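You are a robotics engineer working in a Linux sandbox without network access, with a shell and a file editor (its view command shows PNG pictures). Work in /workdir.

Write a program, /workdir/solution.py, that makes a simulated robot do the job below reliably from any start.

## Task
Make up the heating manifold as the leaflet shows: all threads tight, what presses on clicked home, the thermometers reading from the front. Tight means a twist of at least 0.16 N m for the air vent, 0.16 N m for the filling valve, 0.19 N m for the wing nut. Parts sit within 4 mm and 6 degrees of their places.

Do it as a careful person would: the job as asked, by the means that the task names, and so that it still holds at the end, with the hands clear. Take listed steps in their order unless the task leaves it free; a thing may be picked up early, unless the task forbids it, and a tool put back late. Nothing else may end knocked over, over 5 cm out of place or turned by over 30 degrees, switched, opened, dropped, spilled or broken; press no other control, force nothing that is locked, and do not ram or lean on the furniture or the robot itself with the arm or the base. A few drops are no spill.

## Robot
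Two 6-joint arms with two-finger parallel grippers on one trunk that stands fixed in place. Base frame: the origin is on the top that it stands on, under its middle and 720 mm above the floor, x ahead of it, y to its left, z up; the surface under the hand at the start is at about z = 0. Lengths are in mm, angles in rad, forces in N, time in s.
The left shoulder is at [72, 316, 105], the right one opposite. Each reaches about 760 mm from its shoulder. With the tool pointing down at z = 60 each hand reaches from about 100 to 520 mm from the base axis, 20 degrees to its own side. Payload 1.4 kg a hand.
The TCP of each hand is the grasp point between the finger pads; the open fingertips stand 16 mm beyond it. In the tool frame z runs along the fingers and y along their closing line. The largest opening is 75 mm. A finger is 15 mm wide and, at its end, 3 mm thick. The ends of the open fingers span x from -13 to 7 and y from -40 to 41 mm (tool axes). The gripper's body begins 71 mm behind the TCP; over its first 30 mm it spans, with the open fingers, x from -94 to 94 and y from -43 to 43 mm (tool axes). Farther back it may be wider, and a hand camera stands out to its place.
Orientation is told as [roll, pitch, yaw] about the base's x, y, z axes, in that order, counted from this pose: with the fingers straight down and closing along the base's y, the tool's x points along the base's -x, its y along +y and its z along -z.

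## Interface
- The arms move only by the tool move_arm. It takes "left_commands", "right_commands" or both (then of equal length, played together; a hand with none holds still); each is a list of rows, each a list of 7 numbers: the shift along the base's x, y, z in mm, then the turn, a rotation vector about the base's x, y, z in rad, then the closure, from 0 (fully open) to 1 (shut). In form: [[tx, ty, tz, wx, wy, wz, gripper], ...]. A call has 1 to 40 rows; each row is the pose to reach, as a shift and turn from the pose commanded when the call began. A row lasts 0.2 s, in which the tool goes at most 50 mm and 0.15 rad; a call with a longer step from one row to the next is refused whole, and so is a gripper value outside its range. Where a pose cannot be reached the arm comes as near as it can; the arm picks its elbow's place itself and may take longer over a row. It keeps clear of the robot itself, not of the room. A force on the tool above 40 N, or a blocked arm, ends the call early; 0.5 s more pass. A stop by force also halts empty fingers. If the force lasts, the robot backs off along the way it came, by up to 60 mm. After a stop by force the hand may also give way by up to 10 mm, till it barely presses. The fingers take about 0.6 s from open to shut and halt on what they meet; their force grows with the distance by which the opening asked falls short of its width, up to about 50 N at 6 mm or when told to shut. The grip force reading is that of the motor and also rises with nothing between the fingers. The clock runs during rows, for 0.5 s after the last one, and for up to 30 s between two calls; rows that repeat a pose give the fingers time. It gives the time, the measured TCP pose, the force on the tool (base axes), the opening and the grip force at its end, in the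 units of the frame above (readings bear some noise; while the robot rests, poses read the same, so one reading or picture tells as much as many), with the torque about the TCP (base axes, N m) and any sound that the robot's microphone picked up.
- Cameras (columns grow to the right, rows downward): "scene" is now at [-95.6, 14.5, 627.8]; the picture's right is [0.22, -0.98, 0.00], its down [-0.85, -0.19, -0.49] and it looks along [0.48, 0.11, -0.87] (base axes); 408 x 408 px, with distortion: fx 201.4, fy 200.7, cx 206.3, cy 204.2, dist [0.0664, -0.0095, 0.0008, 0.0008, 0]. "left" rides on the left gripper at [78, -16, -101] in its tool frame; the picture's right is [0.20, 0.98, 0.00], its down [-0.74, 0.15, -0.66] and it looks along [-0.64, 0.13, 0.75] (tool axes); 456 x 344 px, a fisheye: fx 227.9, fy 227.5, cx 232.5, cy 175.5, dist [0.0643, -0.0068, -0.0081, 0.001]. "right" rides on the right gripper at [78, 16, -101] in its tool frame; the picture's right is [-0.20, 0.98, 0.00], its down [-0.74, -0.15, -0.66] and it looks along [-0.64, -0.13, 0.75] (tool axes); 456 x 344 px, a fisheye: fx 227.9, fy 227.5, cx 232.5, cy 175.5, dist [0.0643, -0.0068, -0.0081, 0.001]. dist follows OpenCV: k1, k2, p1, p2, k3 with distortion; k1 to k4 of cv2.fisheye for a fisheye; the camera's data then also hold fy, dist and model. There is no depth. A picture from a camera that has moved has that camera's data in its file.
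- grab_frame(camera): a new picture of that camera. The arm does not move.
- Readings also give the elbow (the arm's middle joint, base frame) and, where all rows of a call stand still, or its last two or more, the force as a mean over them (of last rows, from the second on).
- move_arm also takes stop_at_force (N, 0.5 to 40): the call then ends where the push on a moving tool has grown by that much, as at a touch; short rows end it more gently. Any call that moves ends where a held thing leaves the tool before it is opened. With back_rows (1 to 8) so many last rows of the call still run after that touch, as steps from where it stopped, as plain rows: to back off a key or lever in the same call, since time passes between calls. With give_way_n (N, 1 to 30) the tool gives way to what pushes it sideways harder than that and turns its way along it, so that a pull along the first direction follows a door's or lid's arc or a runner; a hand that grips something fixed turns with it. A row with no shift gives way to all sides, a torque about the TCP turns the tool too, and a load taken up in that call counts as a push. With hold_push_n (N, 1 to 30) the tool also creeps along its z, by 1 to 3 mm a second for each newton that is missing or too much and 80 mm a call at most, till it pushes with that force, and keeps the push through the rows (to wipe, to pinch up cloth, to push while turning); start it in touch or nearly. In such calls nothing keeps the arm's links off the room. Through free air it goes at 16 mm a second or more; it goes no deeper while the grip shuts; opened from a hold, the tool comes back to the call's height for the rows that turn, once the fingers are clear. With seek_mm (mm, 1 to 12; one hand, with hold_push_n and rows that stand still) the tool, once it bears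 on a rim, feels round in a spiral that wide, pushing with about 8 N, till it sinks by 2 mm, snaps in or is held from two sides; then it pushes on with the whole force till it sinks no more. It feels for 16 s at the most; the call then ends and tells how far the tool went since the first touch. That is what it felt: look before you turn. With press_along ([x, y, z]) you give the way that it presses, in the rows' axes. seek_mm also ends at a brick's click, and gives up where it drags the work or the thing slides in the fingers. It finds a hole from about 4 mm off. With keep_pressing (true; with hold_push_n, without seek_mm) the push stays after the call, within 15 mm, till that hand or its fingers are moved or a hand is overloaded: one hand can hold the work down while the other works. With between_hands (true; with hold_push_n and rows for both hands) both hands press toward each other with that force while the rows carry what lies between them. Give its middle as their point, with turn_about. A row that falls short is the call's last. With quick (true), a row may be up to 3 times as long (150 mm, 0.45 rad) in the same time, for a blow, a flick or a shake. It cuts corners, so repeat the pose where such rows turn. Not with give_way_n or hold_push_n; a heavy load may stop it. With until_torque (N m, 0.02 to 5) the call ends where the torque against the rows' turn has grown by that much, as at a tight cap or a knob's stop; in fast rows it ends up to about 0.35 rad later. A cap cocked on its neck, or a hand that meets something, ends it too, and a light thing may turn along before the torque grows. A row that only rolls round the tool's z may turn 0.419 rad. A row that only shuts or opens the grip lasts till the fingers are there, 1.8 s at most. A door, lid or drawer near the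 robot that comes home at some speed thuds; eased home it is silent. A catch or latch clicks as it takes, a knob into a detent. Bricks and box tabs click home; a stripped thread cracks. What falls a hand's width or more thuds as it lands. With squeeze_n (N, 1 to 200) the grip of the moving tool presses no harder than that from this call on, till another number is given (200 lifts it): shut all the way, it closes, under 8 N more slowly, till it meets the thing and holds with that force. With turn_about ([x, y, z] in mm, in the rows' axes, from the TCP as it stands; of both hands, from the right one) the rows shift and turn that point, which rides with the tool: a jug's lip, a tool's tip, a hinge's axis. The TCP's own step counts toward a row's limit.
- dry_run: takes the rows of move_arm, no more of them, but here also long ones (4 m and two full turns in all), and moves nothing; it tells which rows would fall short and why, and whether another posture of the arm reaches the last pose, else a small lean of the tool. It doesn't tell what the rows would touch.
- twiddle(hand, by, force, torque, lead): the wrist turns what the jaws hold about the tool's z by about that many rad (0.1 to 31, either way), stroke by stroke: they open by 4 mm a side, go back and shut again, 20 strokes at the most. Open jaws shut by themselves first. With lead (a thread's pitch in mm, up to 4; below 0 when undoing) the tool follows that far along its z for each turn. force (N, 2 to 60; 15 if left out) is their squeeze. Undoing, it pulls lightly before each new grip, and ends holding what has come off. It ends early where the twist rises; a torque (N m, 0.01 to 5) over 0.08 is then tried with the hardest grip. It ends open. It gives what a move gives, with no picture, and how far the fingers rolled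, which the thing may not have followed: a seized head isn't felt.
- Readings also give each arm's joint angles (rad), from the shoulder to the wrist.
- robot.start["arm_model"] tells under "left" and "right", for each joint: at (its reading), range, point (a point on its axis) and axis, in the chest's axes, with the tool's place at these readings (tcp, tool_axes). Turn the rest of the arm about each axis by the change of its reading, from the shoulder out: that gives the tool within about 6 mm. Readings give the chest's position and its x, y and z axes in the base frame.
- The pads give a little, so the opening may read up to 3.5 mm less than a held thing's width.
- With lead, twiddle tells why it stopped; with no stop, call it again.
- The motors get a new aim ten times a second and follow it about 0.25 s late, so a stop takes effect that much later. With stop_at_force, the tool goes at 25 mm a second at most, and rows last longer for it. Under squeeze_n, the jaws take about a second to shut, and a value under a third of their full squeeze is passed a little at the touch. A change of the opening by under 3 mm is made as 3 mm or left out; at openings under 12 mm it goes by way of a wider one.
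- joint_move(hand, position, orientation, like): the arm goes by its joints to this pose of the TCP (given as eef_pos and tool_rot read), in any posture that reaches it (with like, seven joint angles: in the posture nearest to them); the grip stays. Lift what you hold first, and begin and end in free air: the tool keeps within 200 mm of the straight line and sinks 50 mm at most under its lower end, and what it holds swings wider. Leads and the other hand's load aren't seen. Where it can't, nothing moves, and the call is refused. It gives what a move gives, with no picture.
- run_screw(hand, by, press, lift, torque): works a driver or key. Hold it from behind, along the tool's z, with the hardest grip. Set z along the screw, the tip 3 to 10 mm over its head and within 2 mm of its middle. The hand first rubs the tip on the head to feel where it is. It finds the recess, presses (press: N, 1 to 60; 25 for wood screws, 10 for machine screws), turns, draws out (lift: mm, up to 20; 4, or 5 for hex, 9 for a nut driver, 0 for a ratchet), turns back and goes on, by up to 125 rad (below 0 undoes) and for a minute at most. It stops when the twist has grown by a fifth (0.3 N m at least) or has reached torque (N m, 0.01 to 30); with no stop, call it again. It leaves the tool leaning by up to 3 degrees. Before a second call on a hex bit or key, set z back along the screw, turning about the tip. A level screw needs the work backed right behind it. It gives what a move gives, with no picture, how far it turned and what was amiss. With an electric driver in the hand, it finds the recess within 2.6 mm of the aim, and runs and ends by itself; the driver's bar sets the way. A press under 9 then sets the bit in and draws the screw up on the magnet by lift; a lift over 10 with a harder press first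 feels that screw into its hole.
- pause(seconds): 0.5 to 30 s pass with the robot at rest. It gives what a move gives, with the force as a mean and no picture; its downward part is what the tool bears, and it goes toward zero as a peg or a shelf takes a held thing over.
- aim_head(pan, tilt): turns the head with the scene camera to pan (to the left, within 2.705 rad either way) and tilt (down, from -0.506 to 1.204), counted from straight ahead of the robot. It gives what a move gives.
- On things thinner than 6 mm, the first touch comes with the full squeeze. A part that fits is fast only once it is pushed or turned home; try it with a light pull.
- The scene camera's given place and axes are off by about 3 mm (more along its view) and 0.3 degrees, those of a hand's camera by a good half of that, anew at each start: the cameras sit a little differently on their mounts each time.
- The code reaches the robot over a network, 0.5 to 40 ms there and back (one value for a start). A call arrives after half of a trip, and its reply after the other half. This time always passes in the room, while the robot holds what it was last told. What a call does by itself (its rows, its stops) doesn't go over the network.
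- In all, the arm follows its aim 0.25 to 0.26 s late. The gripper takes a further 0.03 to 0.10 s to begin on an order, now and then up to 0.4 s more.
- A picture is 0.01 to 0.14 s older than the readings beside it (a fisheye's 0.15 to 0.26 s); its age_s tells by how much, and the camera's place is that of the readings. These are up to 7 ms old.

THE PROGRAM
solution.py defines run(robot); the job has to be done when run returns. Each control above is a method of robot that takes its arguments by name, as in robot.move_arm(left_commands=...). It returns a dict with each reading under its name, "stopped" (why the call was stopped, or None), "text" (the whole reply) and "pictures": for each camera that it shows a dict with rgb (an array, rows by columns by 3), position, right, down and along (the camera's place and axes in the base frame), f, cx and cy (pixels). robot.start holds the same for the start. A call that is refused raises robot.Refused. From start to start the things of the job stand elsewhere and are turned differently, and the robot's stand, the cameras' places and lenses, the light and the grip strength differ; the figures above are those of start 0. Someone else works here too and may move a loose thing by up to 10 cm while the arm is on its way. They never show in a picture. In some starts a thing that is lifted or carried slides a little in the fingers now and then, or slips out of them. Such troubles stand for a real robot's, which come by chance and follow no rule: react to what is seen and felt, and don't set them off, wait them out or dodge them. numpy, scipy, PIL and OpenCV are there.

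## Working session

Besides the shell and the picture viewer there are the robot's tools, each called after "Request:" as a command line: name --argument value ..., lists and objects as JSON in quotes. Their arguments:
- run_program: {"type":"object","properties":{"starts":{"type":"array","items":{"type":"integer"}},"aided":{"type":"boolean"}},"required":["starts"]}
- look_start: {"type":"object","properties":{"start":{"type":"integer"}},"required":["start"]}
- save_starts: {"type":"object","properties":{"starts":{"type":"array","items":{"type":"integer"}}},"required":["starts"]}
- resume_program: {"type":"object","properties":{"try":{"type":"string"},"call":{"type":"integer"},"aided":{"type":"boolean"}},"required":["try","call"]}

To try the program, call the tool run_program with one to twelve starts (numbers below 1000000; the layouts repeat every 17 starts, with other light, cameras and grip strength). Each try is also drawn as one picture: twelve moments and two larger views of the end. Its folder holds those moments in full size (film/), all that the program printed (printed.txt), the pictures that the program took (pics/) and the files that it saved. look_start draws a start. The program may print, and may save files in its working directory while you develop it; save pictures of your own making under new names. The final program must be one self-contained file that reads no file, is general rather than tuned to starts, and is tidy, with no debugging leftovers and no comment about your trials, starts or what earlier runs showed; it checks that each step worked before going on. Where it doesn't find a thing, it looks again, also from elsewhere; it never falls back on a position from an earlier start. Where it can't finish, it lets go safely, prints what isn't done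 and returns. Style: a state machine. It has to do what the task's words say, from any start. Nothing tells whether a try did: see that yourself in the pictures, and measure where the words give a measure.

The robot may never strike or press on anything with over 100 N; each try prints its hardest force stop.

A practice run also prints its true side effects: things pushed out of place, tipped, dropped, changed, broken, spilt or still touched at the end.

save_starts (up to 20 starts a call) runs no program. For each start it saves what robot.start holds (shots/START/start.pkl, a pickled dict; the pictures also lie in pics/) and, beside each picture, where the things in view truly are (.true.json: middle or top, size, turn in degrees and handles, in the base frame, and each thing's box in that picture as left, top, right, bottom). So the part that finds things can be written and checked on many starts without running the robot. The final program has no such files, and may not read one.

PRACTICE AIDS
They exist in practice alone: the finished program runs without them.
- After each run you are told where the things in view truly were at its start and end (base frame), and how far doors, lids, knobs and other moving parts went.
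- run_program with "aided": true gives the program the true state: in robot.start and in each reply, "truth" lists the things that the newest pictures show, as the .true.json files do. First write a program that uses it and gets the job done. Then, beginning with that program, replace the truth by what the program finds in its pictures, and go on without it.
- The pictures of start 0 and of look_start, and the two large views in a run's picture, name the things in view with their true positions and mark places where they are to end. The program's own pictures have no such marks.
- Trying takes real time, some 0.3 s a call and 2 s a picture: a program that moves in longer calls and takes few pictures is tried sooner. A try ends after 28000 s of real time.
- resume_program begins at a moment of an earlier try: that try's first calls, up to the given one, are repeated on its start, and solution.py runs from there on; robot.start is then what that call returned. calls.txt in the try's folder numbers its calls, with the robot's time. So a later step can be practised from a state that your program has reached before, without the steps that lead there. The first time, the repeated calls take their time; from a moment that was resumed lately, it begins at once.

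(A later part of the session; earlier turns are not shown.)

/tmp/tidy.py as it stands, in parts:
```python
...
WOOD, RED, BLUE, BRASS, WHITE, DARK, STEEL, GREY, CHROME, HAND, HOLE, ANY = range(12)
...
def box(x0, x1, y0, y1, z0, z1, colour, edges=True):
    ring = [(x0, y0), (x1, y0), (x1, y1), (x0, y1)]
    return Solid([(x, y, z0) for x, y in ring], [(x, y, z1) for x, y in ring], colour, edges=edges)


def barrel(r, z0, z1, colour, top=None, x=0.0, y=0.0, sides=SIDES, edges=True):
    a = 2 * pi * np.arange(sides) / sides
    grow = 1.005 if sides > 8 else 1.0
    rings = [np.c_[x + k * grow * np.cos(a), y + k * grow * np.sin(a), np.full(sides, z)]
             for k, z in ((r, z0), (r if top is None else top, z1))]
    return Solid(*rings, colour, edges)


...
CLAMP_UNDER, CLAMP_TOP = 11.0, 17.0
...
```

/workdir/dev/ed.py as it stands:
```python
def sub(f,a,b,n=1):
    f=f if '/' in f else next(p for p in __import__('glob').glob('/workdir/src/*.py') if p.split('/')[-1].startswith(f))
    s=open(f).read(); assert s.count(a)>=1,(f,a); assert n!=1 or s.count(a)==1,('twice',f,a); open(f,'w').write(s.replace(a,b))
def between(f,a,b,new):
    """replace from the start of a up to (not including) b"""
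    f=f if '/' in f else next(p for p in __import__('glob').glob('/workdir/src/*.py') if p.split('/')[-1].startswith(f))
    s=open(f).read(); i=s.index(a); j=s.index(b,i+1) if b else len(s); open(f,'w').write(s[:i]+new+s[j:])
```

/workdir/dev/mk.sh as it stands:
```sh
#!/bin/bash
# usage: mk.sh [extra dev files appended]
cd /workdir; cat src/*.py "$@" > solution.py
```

```bash
cd /workdir && sed -n 130,303p src/c_parts.py; cat dev/t150.py
```

```text
        return shift(z=-apply(T, self.shape.corners)[:, 2].min()) @ T

    def _list_grasps(self, holds, margin, skews, rolls):
        """Tool poses in the part's frame. Those that differ only by a turn of a round part share a family.

        A loose grasp takes a lying part from any side, or a long one askew; it is only good for fetching a far part.
        A long part then turns to the fingers, so that it is held as in the grasp that gripped tells.
        first is the first grasp of each family, steeper the family that is one step nearer to the part's axis.
        """
        def clear(G, width):
            return self.shape.distance(apply(G, hand_balls('right', width + 5 + 2 * margin)[:, :3])).min() > margin

        lies = len(self.rests) > 1
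        rows, steps, around, skin = [], 18 if lies else 8, np.arange(24) * pi / 12, self.shape.skin(2000)[0]
        for (point, azimuth, width, depth), k in itertools.product(holds, range(-steps, steps + 1)):
            family = len(rows)
            for a in around if azimuth is None else (azimuth, azimuth + pi):
                G = grasp(point, a, k * GRASP_STEP, depth)
                if self.round or clear(G, width):
                    rows.append((G, width, family if self.alike else len(rows), False))
        point, azimuth, _, depth = holds[0]
        if lies:
            point, depth, azimuths, rolls = apply(self.rests[-1], self.middle), 6, around, (0, -0.15, 0.15)
        else:
            azimuths = () if self.round else np.add.outer((azimuth, azimuth + pi), skews).ravel()
        for a, tilt, roll in itertools.product(azimuths, 0.855 * np.sin(np.linspace(-1.4, 1.4, 15)), rolls):
            G = inverse(self.rests[-1]) @ grasp(point, a, tilt, depth, roll)
            p = apply(inverse(G), skin)
            width = 2 * math.ceil(np.abs(p[(np.abs(p[:, 0]) < (30 if lies else 7)) & (p[:, 2] < FINGERTIP + 2), 1]).max() - 0.3)
            lift = max(0.0, 1 - apply(self.rests[-1] @ G, hand_balls('right', width + 16)[:8, :3])[:, 2].min())
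            if width < OPEN - 14 and lift < 4 and (lies or clear(G, width)):
                rows.append((inverse(self.rests[-1]) @ shift(z=lift) @ self.rests[-1] @ G, width, len(rows), True))
        self.grasps, self.widths, family, self.loose = (np.array(column) for column in zip(*rows))
        _, self.first, self.family = np.unique(family, return_index=True, return_inverse=True)
        self.steeper, self.gripped = np.arange(len(self.first)), np.arange(len(rows))
        firm = np.nonzero(~self.loose[self.first])[0]
        axes = self.grasps[self.first[firm], :3, :3]

        def nearest(turns):
            return firm[np.linalg.norm(turns[:, None] - axes, axis=(2, 3)).argmin(1)]

        if lies:
            self.steeper[firm] = nearest(axes @ [rotation(EY * -np.sign(round(R[2, 0], 6)) * GRASP_STEP) for R in axes])
        else:
            self.gripped[self.loose] = self.first[nearest(self.grasps[self.loose, :3, :3])]

    def levelled(self, T):
        """The same pose, but for a turn about the part's own axis that can't be seen."""
        if abs(T[2, 2]) > 0.7 or not (self.round or T[2, 0] > 0):
            return T
        return T @ spin(EZ, math.atan2(-T[2, 1], -T[2, 0]) if self.round else pi)


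class Fallen(Kind):
    """A part of the proper kind that has fallen over by this turn, so that it can't be fitted. z is up as it lies.

    It is set right by tipping it about a level axis, in one or more goes. The first of the angles is that in which it
    then comes to rest, the outcome; it may be let go at any of them. tips are its poses then, as seen from the outcome.
    """

    def __init__(self, proper, how, solids, turn, keys, holds, turns, axis, angles):
        corners = Shape(moved(solids, turn)).corners
        T = shift(*-(corners.min(0) + corners.max(0) * (1, 1, 0)) * (0.5, 0.5, 1)) @ turn
        super().__init__(f'{proper.name} {how}', proper.count, moved(solids, T), keys, holds, 'lay', turns, (0, 0),
                         weight=proper.weight)
        self.proper, self.forms = proper, proper.forms
        self.forms.append(self)
        self.outcome, self.tips = self.turned_over(spin(axis, angles[0])), []
        for angle in angles:
            T = self.turned_over(spin(axis, angle))
            pivot = self.shape.corners[np.argmin(apply(T, self.shape.corners)[:, 2])]
            self.tips.append(inverse(self.outcome) @ shift(*apply(self.outcome - T, pivot)[:2]) @ T)


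SIDE = {'right': 1, 'left': -1}
OPEN = 75.0
FINGERTIP, GRASP_STEP = 15.0, pi / 24
FINGER = ((14.2, -3.2, 7.1, -0.3, 2.7), (7.5, -11.8, 6.7, 0.0, 4.0), (-11.1, -28.6, 6.7, 0.9, 6.3),
          (-44.2, -56.1, 7.2, 2.4, 17.8), (-68.0, -85.0, 10.0, 3.0, 23.0))
TOOL_DOWN = np.diag([-1.0, 1.0, -1.0])
CAMERA = np.array([86.0, 17.0, -110.0])


def finger_rings(opening, s):
    """Cross-sections of a finger; FINGER lists height, back, front, inner face and thickness of each."""
    return np.array([[(back, s * (opening / 2 + inner + t * thick), z), (front, s * (opening / 2 + inner + u * thick), z)][k]
                     for z, back, front, inner, thick in FINGER
                     for k, t, u in ((0, 0, 0), (1, 0, 0), (1, 0, 1), (0, 0.8, 0))]).reshape(-1, 4, 3)


@functools.lru_cache(None)
def hand_shape(opening):
    solids = [box(-94, 16, -46, 46, -95, -68, HAND, edges=False), barrel(30, -170, -95, HAND, x=-44, edges=False)]
    for s in (-1, 1):
        rings = finger_rings(opening, s)
        solids += [Solid(rings[k], rings[k + 1], HAND, edges=k < 3) for k in range(len(rings) - 1)]
    return Shape(solids)


@functools.lru_cache(None)
def hand_balls(hand, opening):
    """Balls (x, y, z, radius in the tool's frame) that stand for the hand in tests of clearance."""
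    balls = []
    for s in (-1, 1):
        rings = finger_rings(opening, s)
        for level in (0, 1, 1.4, 1.8, 2.2, 2.6, 3, 3.5, 4):
            k = min(int(level), 3)
            a, b, c, d = rings[k] + (level - k) * (rings[k + 1] - rings[k])
            across = np.linspace(0, 1, 2 if level < 1 else 3 if level < 2 else 4)[:, None]
            balls += [(*p, 0) for p in [*(a + across * (b - a)), *(d + across * (c - d))] + [(a + d) / 2] * (level > 2)]
    balls += [(x, y, -81, r) for x, r in ((-91, 18), (-42, 12), (-2, 12)) for y in (r - 44, 0, 44 - r)]
    balls += [(-44, 0, z, 32) for z in (-115, -150)]
    lens = CAMERA * (1, SIDE[hand], 1)
    balls += [(*lens, 19)] + [(*(lens + t * ((-14, 0, -125) - lens)), 9) for t in (0.35, 0.65)]
    return np.array(balls)


def bar_kind(name, colour, spigot):
    return Kind(name, 1, bar_solids(colour, spigot), [((0, y, 21), colour) for y in (-157, 157)],
                [((0, 0, 27.5), pi / 2, 36, 8)], 'lay', 1, (18, 4.8), weight=6.8, margin=3.5)


def thermometer_kind(name, colour):
    return Kind(name, 1, thermometer_solids(colour), [((0, 0, 26), WHITE)], [((0, 0, 19), None, 40, 8)],
                'press', 1, (10.8, 9.2))


KINDS = {kind.name: kind for kind in (
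    bar_kind('red bar', RED, 7.5), bar_kind('blue bar', BLUE, 11.7),
    Kind('control unit', 1, unit_solids(), [((0, 0, 33), DARK)], [((0, 0, 22), pi / 2, 44, 10)],
         'press', 2, (6.3, 4.7), weight=2.2),
    Kind('clamp', 2, clamp_solids(), [((0, 0, 17), GREY)], [((0, 0, 15), 0, 20, 8)], 'lay', 2, (23.4, 6),
         askew=((-0.75, -0.5, -0.25, 0.25, 0.5, 0.75), (-0.1, 0, 0.1))),
    Kind('actuator', 4, ACTUATOR, [((0, 0, 27), WHITE)], [((0, 0, 28), None, 40, 9)], 'press', 24, (10, 5.8), [1.58], 3),
    thermometer_kind('red thermometer', RED), thermometer_kind('blue thermometer', BLUE),
    Kind('air vent', 1, VENT, [((0, 0, 30), BRASS)], [((0, 0, 31), None, 33, 9)],
         'screw', 24, (9.7, 4.3), [1.58], 1.5, beyond=1.1),
    Kind('filling valve', 1, VALVE, [((0, 0, 33), BLUE)], [((0, 0, 32), None, 30, 8)],
         'screw', 24, (9.9, 4.3), [pi / 2], 2, beyond=1.6),
    Kind('flow meter', 4, METER, [((0, 0, 9), RED)], [((0, 0, 12.5), None, 28, 7)],
         'press', 24, (9.3, 4.7), [1.71], 2, beyond=0.8),
    Kind('wing nut', 2, nut_solids(), [((0, 0, 8), CHROME)], [((0, 0, 16.8), 0, 44, 5), ((0, 0, 8.5), pi / 2, 18, 5)],
         'screw', 24, (17.6, 12), [2.0, pi / 2], 4))}


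def add_fallen_forms():
    """Lists the ways in which a dropped part may come to lie, other than those in which it is found at first."""
    over, on_side, on_edge = spin(EY, pi), spin(EX, pi / 2), spin(EY, pi / 2)
    clamp, solids = KINDS['clamp'], open_clamp_solids()
    Fallen(clamp, 'on its back', solids, over, [((0, 0, 6), GREY)], [((x, 0, 5), 0, 20, 4) for x in (-60, 60)],
           2, EY, (pi, 2.3, 2.15, 2.0, 1.9))
    Fallen(clamp, 'on its side', solids, on_side, [((0, -5.5, 20), GREY)], [((0, -5.5, 15), 0, 6, 7)],
           1, EX, (pi / 2, 0.6))
    control, solids = KINDS['control unit'], unit_solids()
    for how, turn, height, width, turns in (('on its back', over, 33, 44, 2), ('on its side', on_edge, 44, 33, 1)):
        holds = [((0, y, height - 12), pi / 2, width, 10) for y in (-35, 35)]
        Fallen(control, how, solids, turn, [((0, 0, height), WHITE)], holds, turns, EX, (pi / 2, 1.45))
    Fallen(control, 'on end', solids, on_side, [((0, 0, 110), WHITE)], [((0, 0, 90), pi / 2, 44, 10)],
           1, EX, (-pi / 2, -1.2, -0.8))
    for name, colour in (('red thermometer', RED), ('blue thermometer', BLUE)):
        gauge, solids = KINDS[name], open_thermometer_solids(colour, STEEL)
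        Fallen(gauge, 'on its face', open_thermometer_solids(colour, colour), over,
               [((x, 0, 15), colour) for x in (-16, 16)], [((0, 0, 10), None, 40, 6)], 24, EY, (pi / 2, 1.43, 1.3))
        Fallen(gauge, 'on edge', solids, on_edge, [((5, 0, 40), colour)], [((5, 0, 21), 0, 40, 8)],
               1, EY, (-pi / 2, -1.43, -1.3))
        Fallen(gauge, 'leaning', solids, spin(EY, 1.01), [((-8, 0, 37.6), colour)], [((3, 0, 21), 0, 40, 8)],
               1, EY, (-1.01, -0.8))
    Fallen(KINDS['actuator'], 'upside down', ACTUATOR[:-1] + [barrel(10.5, 46.1, 49, ANY)], over,
           [((0, 0, 22), WHITE)], [((0, 0, 24), None, 40, 9)], 24, EY, (pi / 2, 1.3, 1.05))
    Fallen(KINDS['filling valve'], 'upside down', VALVE, over, [((0, 0, 33), BRASS)], [((0, 0, 13), None, 30, 7)],
           24, EY, (pi / 2, 1.3, 1.05))


add_fallen_forms()
import glob,re,collections,numpy as np
H=collections.defaultdict(list)
for f in sorted(glob.glob('/workdir/runs/0[12]*_start*/log.txt')):
    r,st=map(int,re.findall(r'(\d+)_start(\d+)',f)[0])
    if r<19: continue
    L=open(f).read().split('\n');kind=None
    for i,l in enumerate(L):
        m=re.search(r' PLAN (.*?) \[',l)
        if m and 'NO PLAN' not in l: kind=re.sub(r' \d|left |right |red |blue ','',m[1])
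        if ' lowered ' in l:
            s=next((x for x in L[i:i+8] if 'SEEN' in x),None)
            if not s: continue
            v=[float(x) for x in re.findall(r'-?[\d.]+',s.split('SEEN')[1])]
            if np.hypot(v[0],v[1])<6: H[kind].append(float(s.split(' h ')[1].split()[0]))
for k,h in H.items():
    h=np.array(h);c=collections.Counter(np.floor(h*2)/2 if k in('filling valve','air vent') else np.floor(h));print(k,len(h),' '.join(f'{a:g}:{c[a]}' for a in sorted(c)))
```

```bash
cd /workdir && cat src/l_job.py
```

```text
# --------------------------------------------------------------------------------------------- the job

MOST_TRIES, MOST_SETBACKS, MOST_TIME = 20, 150, 11000


class Job(Joining):
    """The state machine. Each state is a method that gives the next one; any Trouble leads to recover.

    survey -> clear -> choose -> pick -> offer -> fasten -> check -> choose ... -> finish
    A part that is in the way, or can't be fitted as it lies, goes by set_down; a missing one is sought in search.
    """

    def __init__(self, robot):
        super().__init__(robot)
        self.places = leaflet_places()
        self.place, self.move, self.trouble = self.places[0], None, None
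        self.setbacks, self.in_a_row, self.shifts, self.searched = 0, 0, 0, set()

    def run(self, state=None):
        state = state or self.survey
        while state is not None:
            try:
                log('STATE', state.__name__)
                state = state()
            except (Trouble, self.robot.Refused) as trouble:
                say('trouble:', trouble)
                log('TROUBLE', trouble)
                self.trouble, self.setbacks, self.in_a_row = trouble, self.setbacks + 1, self.in_a_row + 1
                state = self.recover if self.setbacks < MOST_SETBACKS and self.in_a_row < 8 else self.finish

    def survey(self):
        self.take_stock()
        return self.clear

    def clear(self):
        """Moves parts away from where the bars will overhang the plate."""
        room = self.room
        for part in room.loose() * (not room.mounted()):
            margin = 8 if part.kind.proper.weight > 1 else 32
            if part.merit > 0.2 and self.shifts < 10 and room.from_bars(apply(part.pose, part.kind.hull)).min() < margin:
                self.move, self.shifts = self.shifting(part), self.shifts + 1
                if self.move is not None:
                    return self.pick
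        return self.choose

    def shifting(self, part):
        """A move that sets a loose part down elsewhere on the bench, or None."""
        place = next((place for place in self.places if place.kind is part.kind.proper and not place.part), None)
        move = place and self.planner.plan(part, place.pose(self.room.plate), 1)
        log('CLEAR', part.kind.name, part.middle, move and move.cost)
        return move

    def making_room(self, parts):
        """A move that takes a loose neighbour away from one of these parts, or None."""
        near = [other for part, other in itertools.product(parts, self.room.loose())
                if other is not part and min(part.merit, other.merit) > CONVINCING
                and other.shape.distance(apply(inverse(other.pose), part.middle)[None])[0] < part.kind.widths[0] / 2 + 25]
        return next(filter(None, map(self.shifting, near)), None)

    def choose(self):
        """Takes up the leaflet's next step and plans the next move for it."""
        room = self.room
        place = next((place for place in self.places if not place.done and place.tries < MOST_TRIES), None)
        if place is None or max(arm.reply['t'] for arm in self.arms) > MOST_TIME or any(
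                not other.done and other.step < place.step and other.kind.joint == 'lay' for other in self.places):
            return self.finish
        if place is not self.place:
            self.planner.barred = []
        self.place, self.in_a_row = place, 0
        place.tries += 1
        parts = [place.part] if place.part else sorted(room.loose(place.kind), key=lambda part: -part.merit)
        parts = [part for part in parts if part.merit > 0.2] or parts[:place.kind in self.searched]
        self.move = self.turning_move(place.part) if place.part and place.kind.joint == 'screw' else None
        for part in sorted(parts, key=lambda part: length(part.middle - room.plate.pose[:3, 3]) - 400 * min(part.merit, 0.5)):
            if self.move is not None and (part.place or self.move.cost < REGRASP_COST + 2):
                break
            move = self.planner.plan(part, place.pose(room.plate))
            if move is not None and (self.move is None or move.cost < self.move.cost) and not (part.place and move.stops is not None):
                self.move = move
        if self.move is None and place.kind in self.searched:
            self.move = self.making_room(parts)
        if self.move is not None:
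            m = self.move  # dev
            log('PLAN', place.label, m.part.middle, 'merit', m.part.merit, m.arm.hand, 'cost', m.cost, 'final', m.stops is None, 'tilt', angle_between((m.part.pose @ m.part.kind.grasps[m.number])[:3, 2], -EZ))
            return self.pick
        log('NO PLAN', place.label, [part.middle for part in parts])
        self.planner.barred = []
        self.places.sort(key=lambda other: (other.step, other is place))
        for part in parts:
            if part.place is None:
                self.forget(part, part.middle)
        return self.search

    def search(self):
        self.look_for(self.place.kind, self.trail)
        self.searched.add(self.place.kind)
        self.place.tries += 2 * (not self.room.loose(self.place.kind))
        return self.choose

    def pick(self):
        arm, part = self.move.arm, self.move.part
        self.take_hold(self.move)
        self.in_a_row = 0
        if part.place is not None:
            arm.heard = ''
            self.sight_seat(arm, self.place)
            return self.fasten
        arm.rise(HOVER)
        self.measure_hold(arm, arm.look(), askew=part.kind.loose[self.move.number])
        return self.offer if self.move.stops is None else self.set_down

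    def set_down(self):
        self.lay_down(self.move.arm, self.move.stops)
        return self.clear

    def offer(self):
        self.put_on(self.move.arm, self.place)
        self.place.part, self.move.part.place = self.move.part, self.place
        return self.fasten

    def fasten(self):
        arm, place = self.move.arm, self.place
        if place.kind.joint == 'press':
            self.press_home(arm, place)
        elif place.kind.joint == 'lay':
            self.straighten(arm, place)
        place.fast = place.kind.joint != 'screw' or self.screw_home(arm, place)
        self.let_go(arm, self.left_at(arm))
        return self.check

    def left_at(self, arm):
        """Where the load stands on its place."""
        place = self.place
        turn = heading((inverse(place.seen) @ arm.tool() @ arm.held)[:3, 0]) * (place.kind.joint == 'screw')
        height = np.clip(self.above(arm, place), 0, place.kind.lodged) * (not place.fast)
        return shift(z=height) @ place.pose(self.room.plate) @ place.turn @ spin(EZ, turn)

    def check(self):
        """Looks at the part that has just been left on the manifold, and decides whether the step is done."""
        place, part = self.place, self.place.part
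        seat = place.pose(self.room.plate) @ place.turn
        T = self.measure_seated(part, self.move.arm.look())
        if T is not None and place.kind.joint == 'lay':
            place.fast = length(T[:3, 3]) < 4.5 and length(difference(T, np.eye(4))[3:]) < 0.1
        elif T is not None:
            place.fast &= length(T[:2, 3]) < 8 and angle_between(T[:3, 2], EZ) < 0.2
        if place.fast:
            place.done = True
            if T is not None and not place.kind.round:
                part.pose = seat @ shift(*T[:2, 3] * ('bar' in place.label)) @ spin(EZ, heading(T[:3, 0]))
            say('done:', place.label)
            log('DONE', place.label)
        elif T is not None:
            part.pose = seat @ T
            if place.kind.joint == 'lay' or T[2, 3] > place.kind.lodged + 2 and not place.threaded:
                part.place = place.part = None
        elif not place.threaded:
            self.forget(part, part.middle)
        return self.choose

    def recover(self):
        """Frees the arms after a setback, and goes on from what the hand then holds."""
        if isinstance(self.trouble, (Barred, Unseen)) and self.move is not None:
            self.planner.barred += [self.sought, (self.move.arm, self.move.arm.q)]
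        for arm in self.arms:
            part, place, empty = arm.load, self.place, isinstance(self.trouble, Slipped) or arm.width < 3
            if part is not None and place.seen is not None and self.move.stops is None:
                dropped_on = empty and length(self.offset(arm, place)[:2]) < 12
                entered = part.place is not None and self.above(arm, place) < place.kind.lodged + 2
                if dropped_on or entered or place.threaded:
                    place.part, part.place, place.fast = part, place, arm.snapped()
                    part.pose, arm.load = self.left_at(arm), None
                else:
                    part.place = place.part = None
            if arm.load is None and place.part and self.move and arm is self.move.arm and not place.done:
                arm.back_off(HOVER, max(arm.opening, place.kind.widths[0] + 16))
                return self.check
            if arm.load is not None and empty:
                self.lose(arm)
            elif arm.adrift:
                arm.back_off(30, 0 if arm.load else max(arm.opening, arm.width + 16))
        if not self.calibrated:
            return self.survey
        if isinstance(self.trouble, Unseen):
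            self.find_manifold()
        if self.move is None or self.move.arm.load is None:
            if isinstance(self.trouble, NoWay):
                self.place.tries -= 0.75
            return self.clear
        if self.move.stops is None and self.in_a_row < 2 and not isinstance(self.trouble, NoWay):
            return self.offer
        self.move.stops = self.refuges(self.move.part)
        return self.set_down

    def refuges(self, part):
        """Poses on the bench in which the load may be left; a round one is to lie as it did when it was taken up."""
        T = part.settled(part.middle + EZ)
        rests = [shift(*-T[:2, 3]) @ T] if part.kind.round else part.kind.rests[:2]
        stops = np.concatenate(self.planner.stations(part, rests)[0])
        if self.in_a_row > 3:
            self.planner.barred = []
        return np.r_[stops, [T, part.pose]] if self.room.from_bars(T[:3, 3]) > 40 else stops

    def put_away(self, arm):
        if arm.load is not None and arm.load.place is None:
            self.planner.barred = []
            self.lay_down(arm, self.refuges(arm.load))

    def finish(self):
        """Takes the hands clear, with nothing in them, and says what is not done."""
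        for arm, step in itertools.product(self.arms, (self.put_away, self.let_down, self.park)):
            try:
                step(arm)
            except (Trouble, self.robot.Refused) as trouble:
                say('trouble:', trouble)
        undone = [place.label for place in self.places if not place.done]
        say('not done: ' + ', '.join(undone) if undone else 'the manifold is made up')


def run(robot):
    Job(robot).run()
```

```bash
cd /workdir/dev && python3 t150.py; grep -n "lowered\|SEEN" ../runs/022_start70/log.txt | awk -F: '{print}' | tail -60 | cut -c1-150 | head -40
```

```text
control unit 59 2:17 3:17 4:1 6:3 7:8 8:3 9:2 10:4 11:1 12:2 13:1
bar 94 -2:7 -1:9 0:16 1:12 2:12 3:10 4:4 5:2 6:1 12:2 13:1 14:6 15:3 16:4 17:2 20:1 21:1 25:1
clamp 225 -2:1 -1:9 0:27 1:19 2:10 3:2 4:1 5:1 7:1 8:1 16:18 17:18 18:23 19:11 20:4 21:5 22:5 23:11 24:9 25:19 26:12 27:6 29:2 30:3 31:2 32:1 33:2 35:1 36:1
wing nut 629 5:3 6:21 7:24 8:11 9:7 10:3 13:1 14:14 15:34 16:108 17:170 18:151 19:59 20:19 21:3 22:1
flow meter 199 -2:1 -1:3 0:25 1:68 2:38 3:4 4:2 6:3 7:10 8:14 9:14 10:10 11:5 12:2
actuator 147 -1:1 0:6 1:75 2:47 3:2 8:1 9:4 10:2 11:6 12:3
thermometer 85 -3:1 -2:3 -1:4 5:1 6:22 7:36 8:12 9:2 10:1 11:2 12:1
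filling valve 110 0:1 0.5:1 1:3 2:9 2.5:13 3:2 3.5:4 4:7 4.5:9 5.5:2 6:2 6.5:3 7:2 7.5:4 8:5 8.5:11 9:16 9.5:8 10:1 10.5:6 11:1
air vent 82 0.5:2 1:2 1.5:4 2:8 2.5:8 3:5 3.5:2 4:1 4.5:4 6.5:2 7:2 7.5:4 8:3 8.5:12 9:6 9.5:5 10:4 10.5:3 11:2 12:1 12.5:1 13:1
1413:3462 2205    SEEN [1.5 2.2 18.7|0.035 -0.033 -0.013] h 19.9 view 1.86
1415:3478 2213   lowered [0.3 -0.2 8.2|0.008 0.015 -0.047] F 9.22
1419:3478 2214    SEEN [-0.6 -0.6 9.3|0.007 0.021 -0.050] h 9.04 view 1.87
1423:3481 2217    SEEN [0.4 -0.3 18.1|0.019 -0.008 -0.048] h 17.8 view 1.84
1425:3492 2221   lowered [1.6 -1.5 8.2|0.003 0.026 -0.042] F 9.3
1429:3492 2222    SEEN [-0.3 -0.4 9.3|0.002 0.029 -0.039] h 9.09 view 1.89
1433:3496 2225    SEEN [1.0 -0.3 18.5|0.013 -0.003 -0.035] h 18.1 view 1.86
1435:3505 2229   lowered [2.1 0.1 8.5|-0.002 0.035 -0.013] F 8.85
1439:3505 2230    SEEN [0.8 0.0 9.3|0.001 0.044 -0.013] h 9.08 view 1.94
1443:3509 2233    SEEN [1.6 0.2 16.7|0.010 0.020 -0.011] h 16.4 view 1.92
1445:3522 2240   lowered [1.0 1.6 8.2|-0.006 0.056 -0.007] F 8.9
1449:3522 2241    SEEN [0.8 -0.3 9.4|-0.003 0.057 -0.013] h 8.89 view 1.96
1453:3526 2244    SEEN [1.6 -0.0 16.9|0.006 0.033 -0.012] h 16.5 view 1.94
1455:3542 2252   lowered [-0.4 -0.2 2.7|-0.015 0.077 -0.023] F 2.77
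1459:3542 2253    SEEN [-2.5 1.2 3.3|-0.004 0.086 -0.023] h 4.92 view 1.96
1463:3546 2256    SEEN [0.7 2.0 17.8|0.019 0.022 -0.022] h 19.1 view 1.92
1468:3557 2263    SEEN [1.6 0.8 18.1|0.013 0.010 -0.013] h 18.2 view 1.93
1470:3566 2267   lowered [1.9 1.6 8.4|-0.001 0.047 -0.001] F 8.91
1474:3566 2268    SEEN [1.2 0.6 9.3|0.001 0.050 -0.004] h 9.31 view 1.98
1478:3570 2271    SEEN [2.2 0.9 17.8|0.010 0.021 -0.006] h 17.8 view 1.96
1480:3576 2273   lowered [2.3 0.7 7.9|-0.005 0.056 -0.006] F 8.54
1484:3576 2274    SEEN [1.1 0.6 9.1|-0.003 0.058 -0.006] h 9.21 view 2
1488:3579 2277    SEEN [2.1 1.0 19.0|0.008 0.032 -0.006] h 19 view 1.97
1490:3593 2284   lowered [-0.9 -1.6 2.5|-0.020 0.088 -0.032] F 2.64
1494:3593 2285    SEEN [-2.7 1.2 3.2|-0.008 0.090 -0.028] h 4.87 view 1.98
1498:3597 2288    SEEN [0.7 2.2 18.9|0.008 0.027 -0.026] h 20.2 view 1.93
1500:3613 2296   lowered [0.8 1.9 8.1|-0.013 0.066 -0.031] F 8.46
1504:3613 2297    SEEN [-0.1 -0.1 9.4|-0.017 0.067 -0.037] h 9.36 view 1.97
1508:3617 2300    SEEN [0.7 0.1 16.8|-0.005 0.047 -0.036] h 16.6 view 1.95
1510:3629 2306   lowered [-1.0 -0.9 2.7|-0.023 0.090 -0.026] F 2.8
1514:3629 2307    SEEN [-3.0 1.1 3.2|-0.013 0.094 -0.026] h 4.85 view 1.99
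1518:3633 2310    SEEN [0.7 2.2 17.8|0.005 0.037 -0.026] h 19.2 view 1.95
1520:3649 2318   lowered [1.6 2.0 8.1|-0.014 0.071 -0.032] F 8.02
1524:3649 2319    SEEN [0.4 -0.2 9.4|-0.019 0.074 -0.036] h 9.17 view 1.99
1528:3653 2322    SEEN [1.2 -0.1 16.8|-0.009 0.053 -0.036] h 16.4 view 1.97
1530:3664 2327   lowered [-0.3 0.7 3.3|-0.025 0.095 -0.023] F 5.72
1534:3664 2328    SEEN [-0.9 1.7 4.1|-0.021 0.094 -0.024] h 5.51 view 2.02
1554:3702 2354    SEEN [-2.0 0.7 35.4|0.057 -0.098 -0.026] h 36.4 view 1.89
1558:3706 2356    SEEN [-0.6 2.6 18.1|0.025 -0.040 0.042] h 20 view 2.11
1560:3716 2361   lowered [0.4 1.5 1.8|0.002 0.001 0.025] F 4.12
```

```bash
cd /workdir && sed -i "s/(9.7, 4.3)/(9.7, 5.6)/; s/(9.9, 4.3)/(9.9, 5.7)/" src/c_parts.py && python3 dev/tidy.py && python3 dev/lint.py solution.py; cp solution.py bak/tidy_r023.py; wc solution.py; dev/mk.sh dev/logger.py; cp -r src bak/src_r023; python3 -c "import ast;ast.parse(open('solution.py').read())"; df -h /workdir | tail -1
```

```text
121         """Fits a part anew where it is thought to lie, or else within one of these reaches of that, in any of its forms.
126         """The next move that takes a part toward its goal with at least so many stops, or that tips a fallen one; or None."""
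125     return [box(-77, 77, -10, 10, CLAMP_UNDER, CLAMP_TOP, GREY), barrel(4.8, CLAMP_UNDER - 0.05, CLAMP_TOP + 0.05, HOLE)] + [
122         Once the arms are calibrated, only what no convincing part accounts for is searched. A part that is lost after the
attrs never read set()
attrs never set set()
long lines 4 max 126 lines 2994
  2994  19984 157921 solution.py
/dev/vda        252G  6.8G   75G   9% /
```

```bash
cd /workdir && grep -n -A3 "Fits a part anew where\|The next move that takes a part toward\|Once the arms are calibrated, only\|return \[box(-77, 77, -10, 10, CLAMP_UNDER" src/*.py | cut -c1-190
```

```text
src/c_parts.py:55:    return [box(-77, 77, -10, 10, CLAMP_UNDER, CLAMP_TOP, GREY), barrel(4.8, CLAMP_UNDER - 0.05, CLAMP_TOP + 0.05, HOLE)] + [
src/c_parts.py-56-            box(x - 1, x + 1, -10, 10, 0, CLAMP_UNDER, GREY) for x in (-76, 76)]
src/c_parts.py-57-
src/c_parts.py-58-
--
src/h_plan.py:253:        """The next move that takes a part toward its goal with at least so many stops, or that tips a fallen one; or None."""
src/h_plan.py-254-        kind = part.kind
src/h_plan.py-255-        if kind is kind.proper:
src/h_plan.py-256-            return self.first_move(part, goal @ kind.turns, least)
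--
src/i_bench.py:190:        Once the arms are calibrated, only what no convincing part accounts for is searched. A part that is lost after the
src/i_bench.py-191-        survey may have fallen over, and what is seen near its trail gets the benefit of the doubt.
src/i_bench.py-192-        """
src/i_bench.py-193-        picture.update()
--
src/j_hands.py:23:        """Fits a part anew where it is thought to lie, or else within one of these reaches of that, in any of its forms.
src/j_hands.py-24-
src/j_hands.py-25-        Says whether it is there, or may be, being hidden.
src/j_hands.py-26-        """
```

```bash
cd /workdir && PYTHONPATH=dev python3 - <<'E'
from ed import sub
sub('c','''    return [box(-77, 77, -10, 10, CLAMP_UNDER, CLAMP_TOP, GREY), barrel(4.8, CLAMP_UNDER - 0.05, CLAMP_TOP + 0.05, HOLE)] + [
            box(x - 1, x + 1, -10, 10, 0, CLAMP_UNDER, GREY) for x in (-76, 76)]
''','''    hole = barrel(4.8, CLAMP_UNDER - 0.05, CLAMP_TOP + 0.05, HOLE)
    lips = [box(x - 1, x + 1, -10, 10, 0, CLAMP_UNDER, GREY) for x in (-76, 76)]
    return [box(-77, 77, -10, 10, CLAMP_UNDER, CLAMP_TOP, GREY), hole] + lips
''')
sub('h','"""The next move that takes a part toward its goal with at least so many stops, or that tips a fallen one; or None."""','"""The next move that takes a part toward its goal, with at least so many stops, or tips a fallen one."""')
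sub('i','''Once the arms are calibrated, only what no convincing part accounts for is searched. A part that is lost after the
        survey may''','''Once the arms are calibrated, only what no convincing part accounts for is searched. A part that is lost after
        the survey may''')
sub('j','Fits a part anew where it is thought to lie, or else within one of these reaches of that, in any of its forms.','Fits a part anew, in any of its forms, where it is thought to lie or within one of these reaches of that.')
E
python3 dev/tidy.py && python3 dev/lint.py solution.py; cp solution.py bak/tidy_r023.py; dev/mk.sh dev/logger.py; rm -r bak/src_r023; cp -r src bak/src_r023; python3 -c "import solution"
```

```text
attrs never read set()
attrs never set set()
long lines 0 max 120 lines 2995
```

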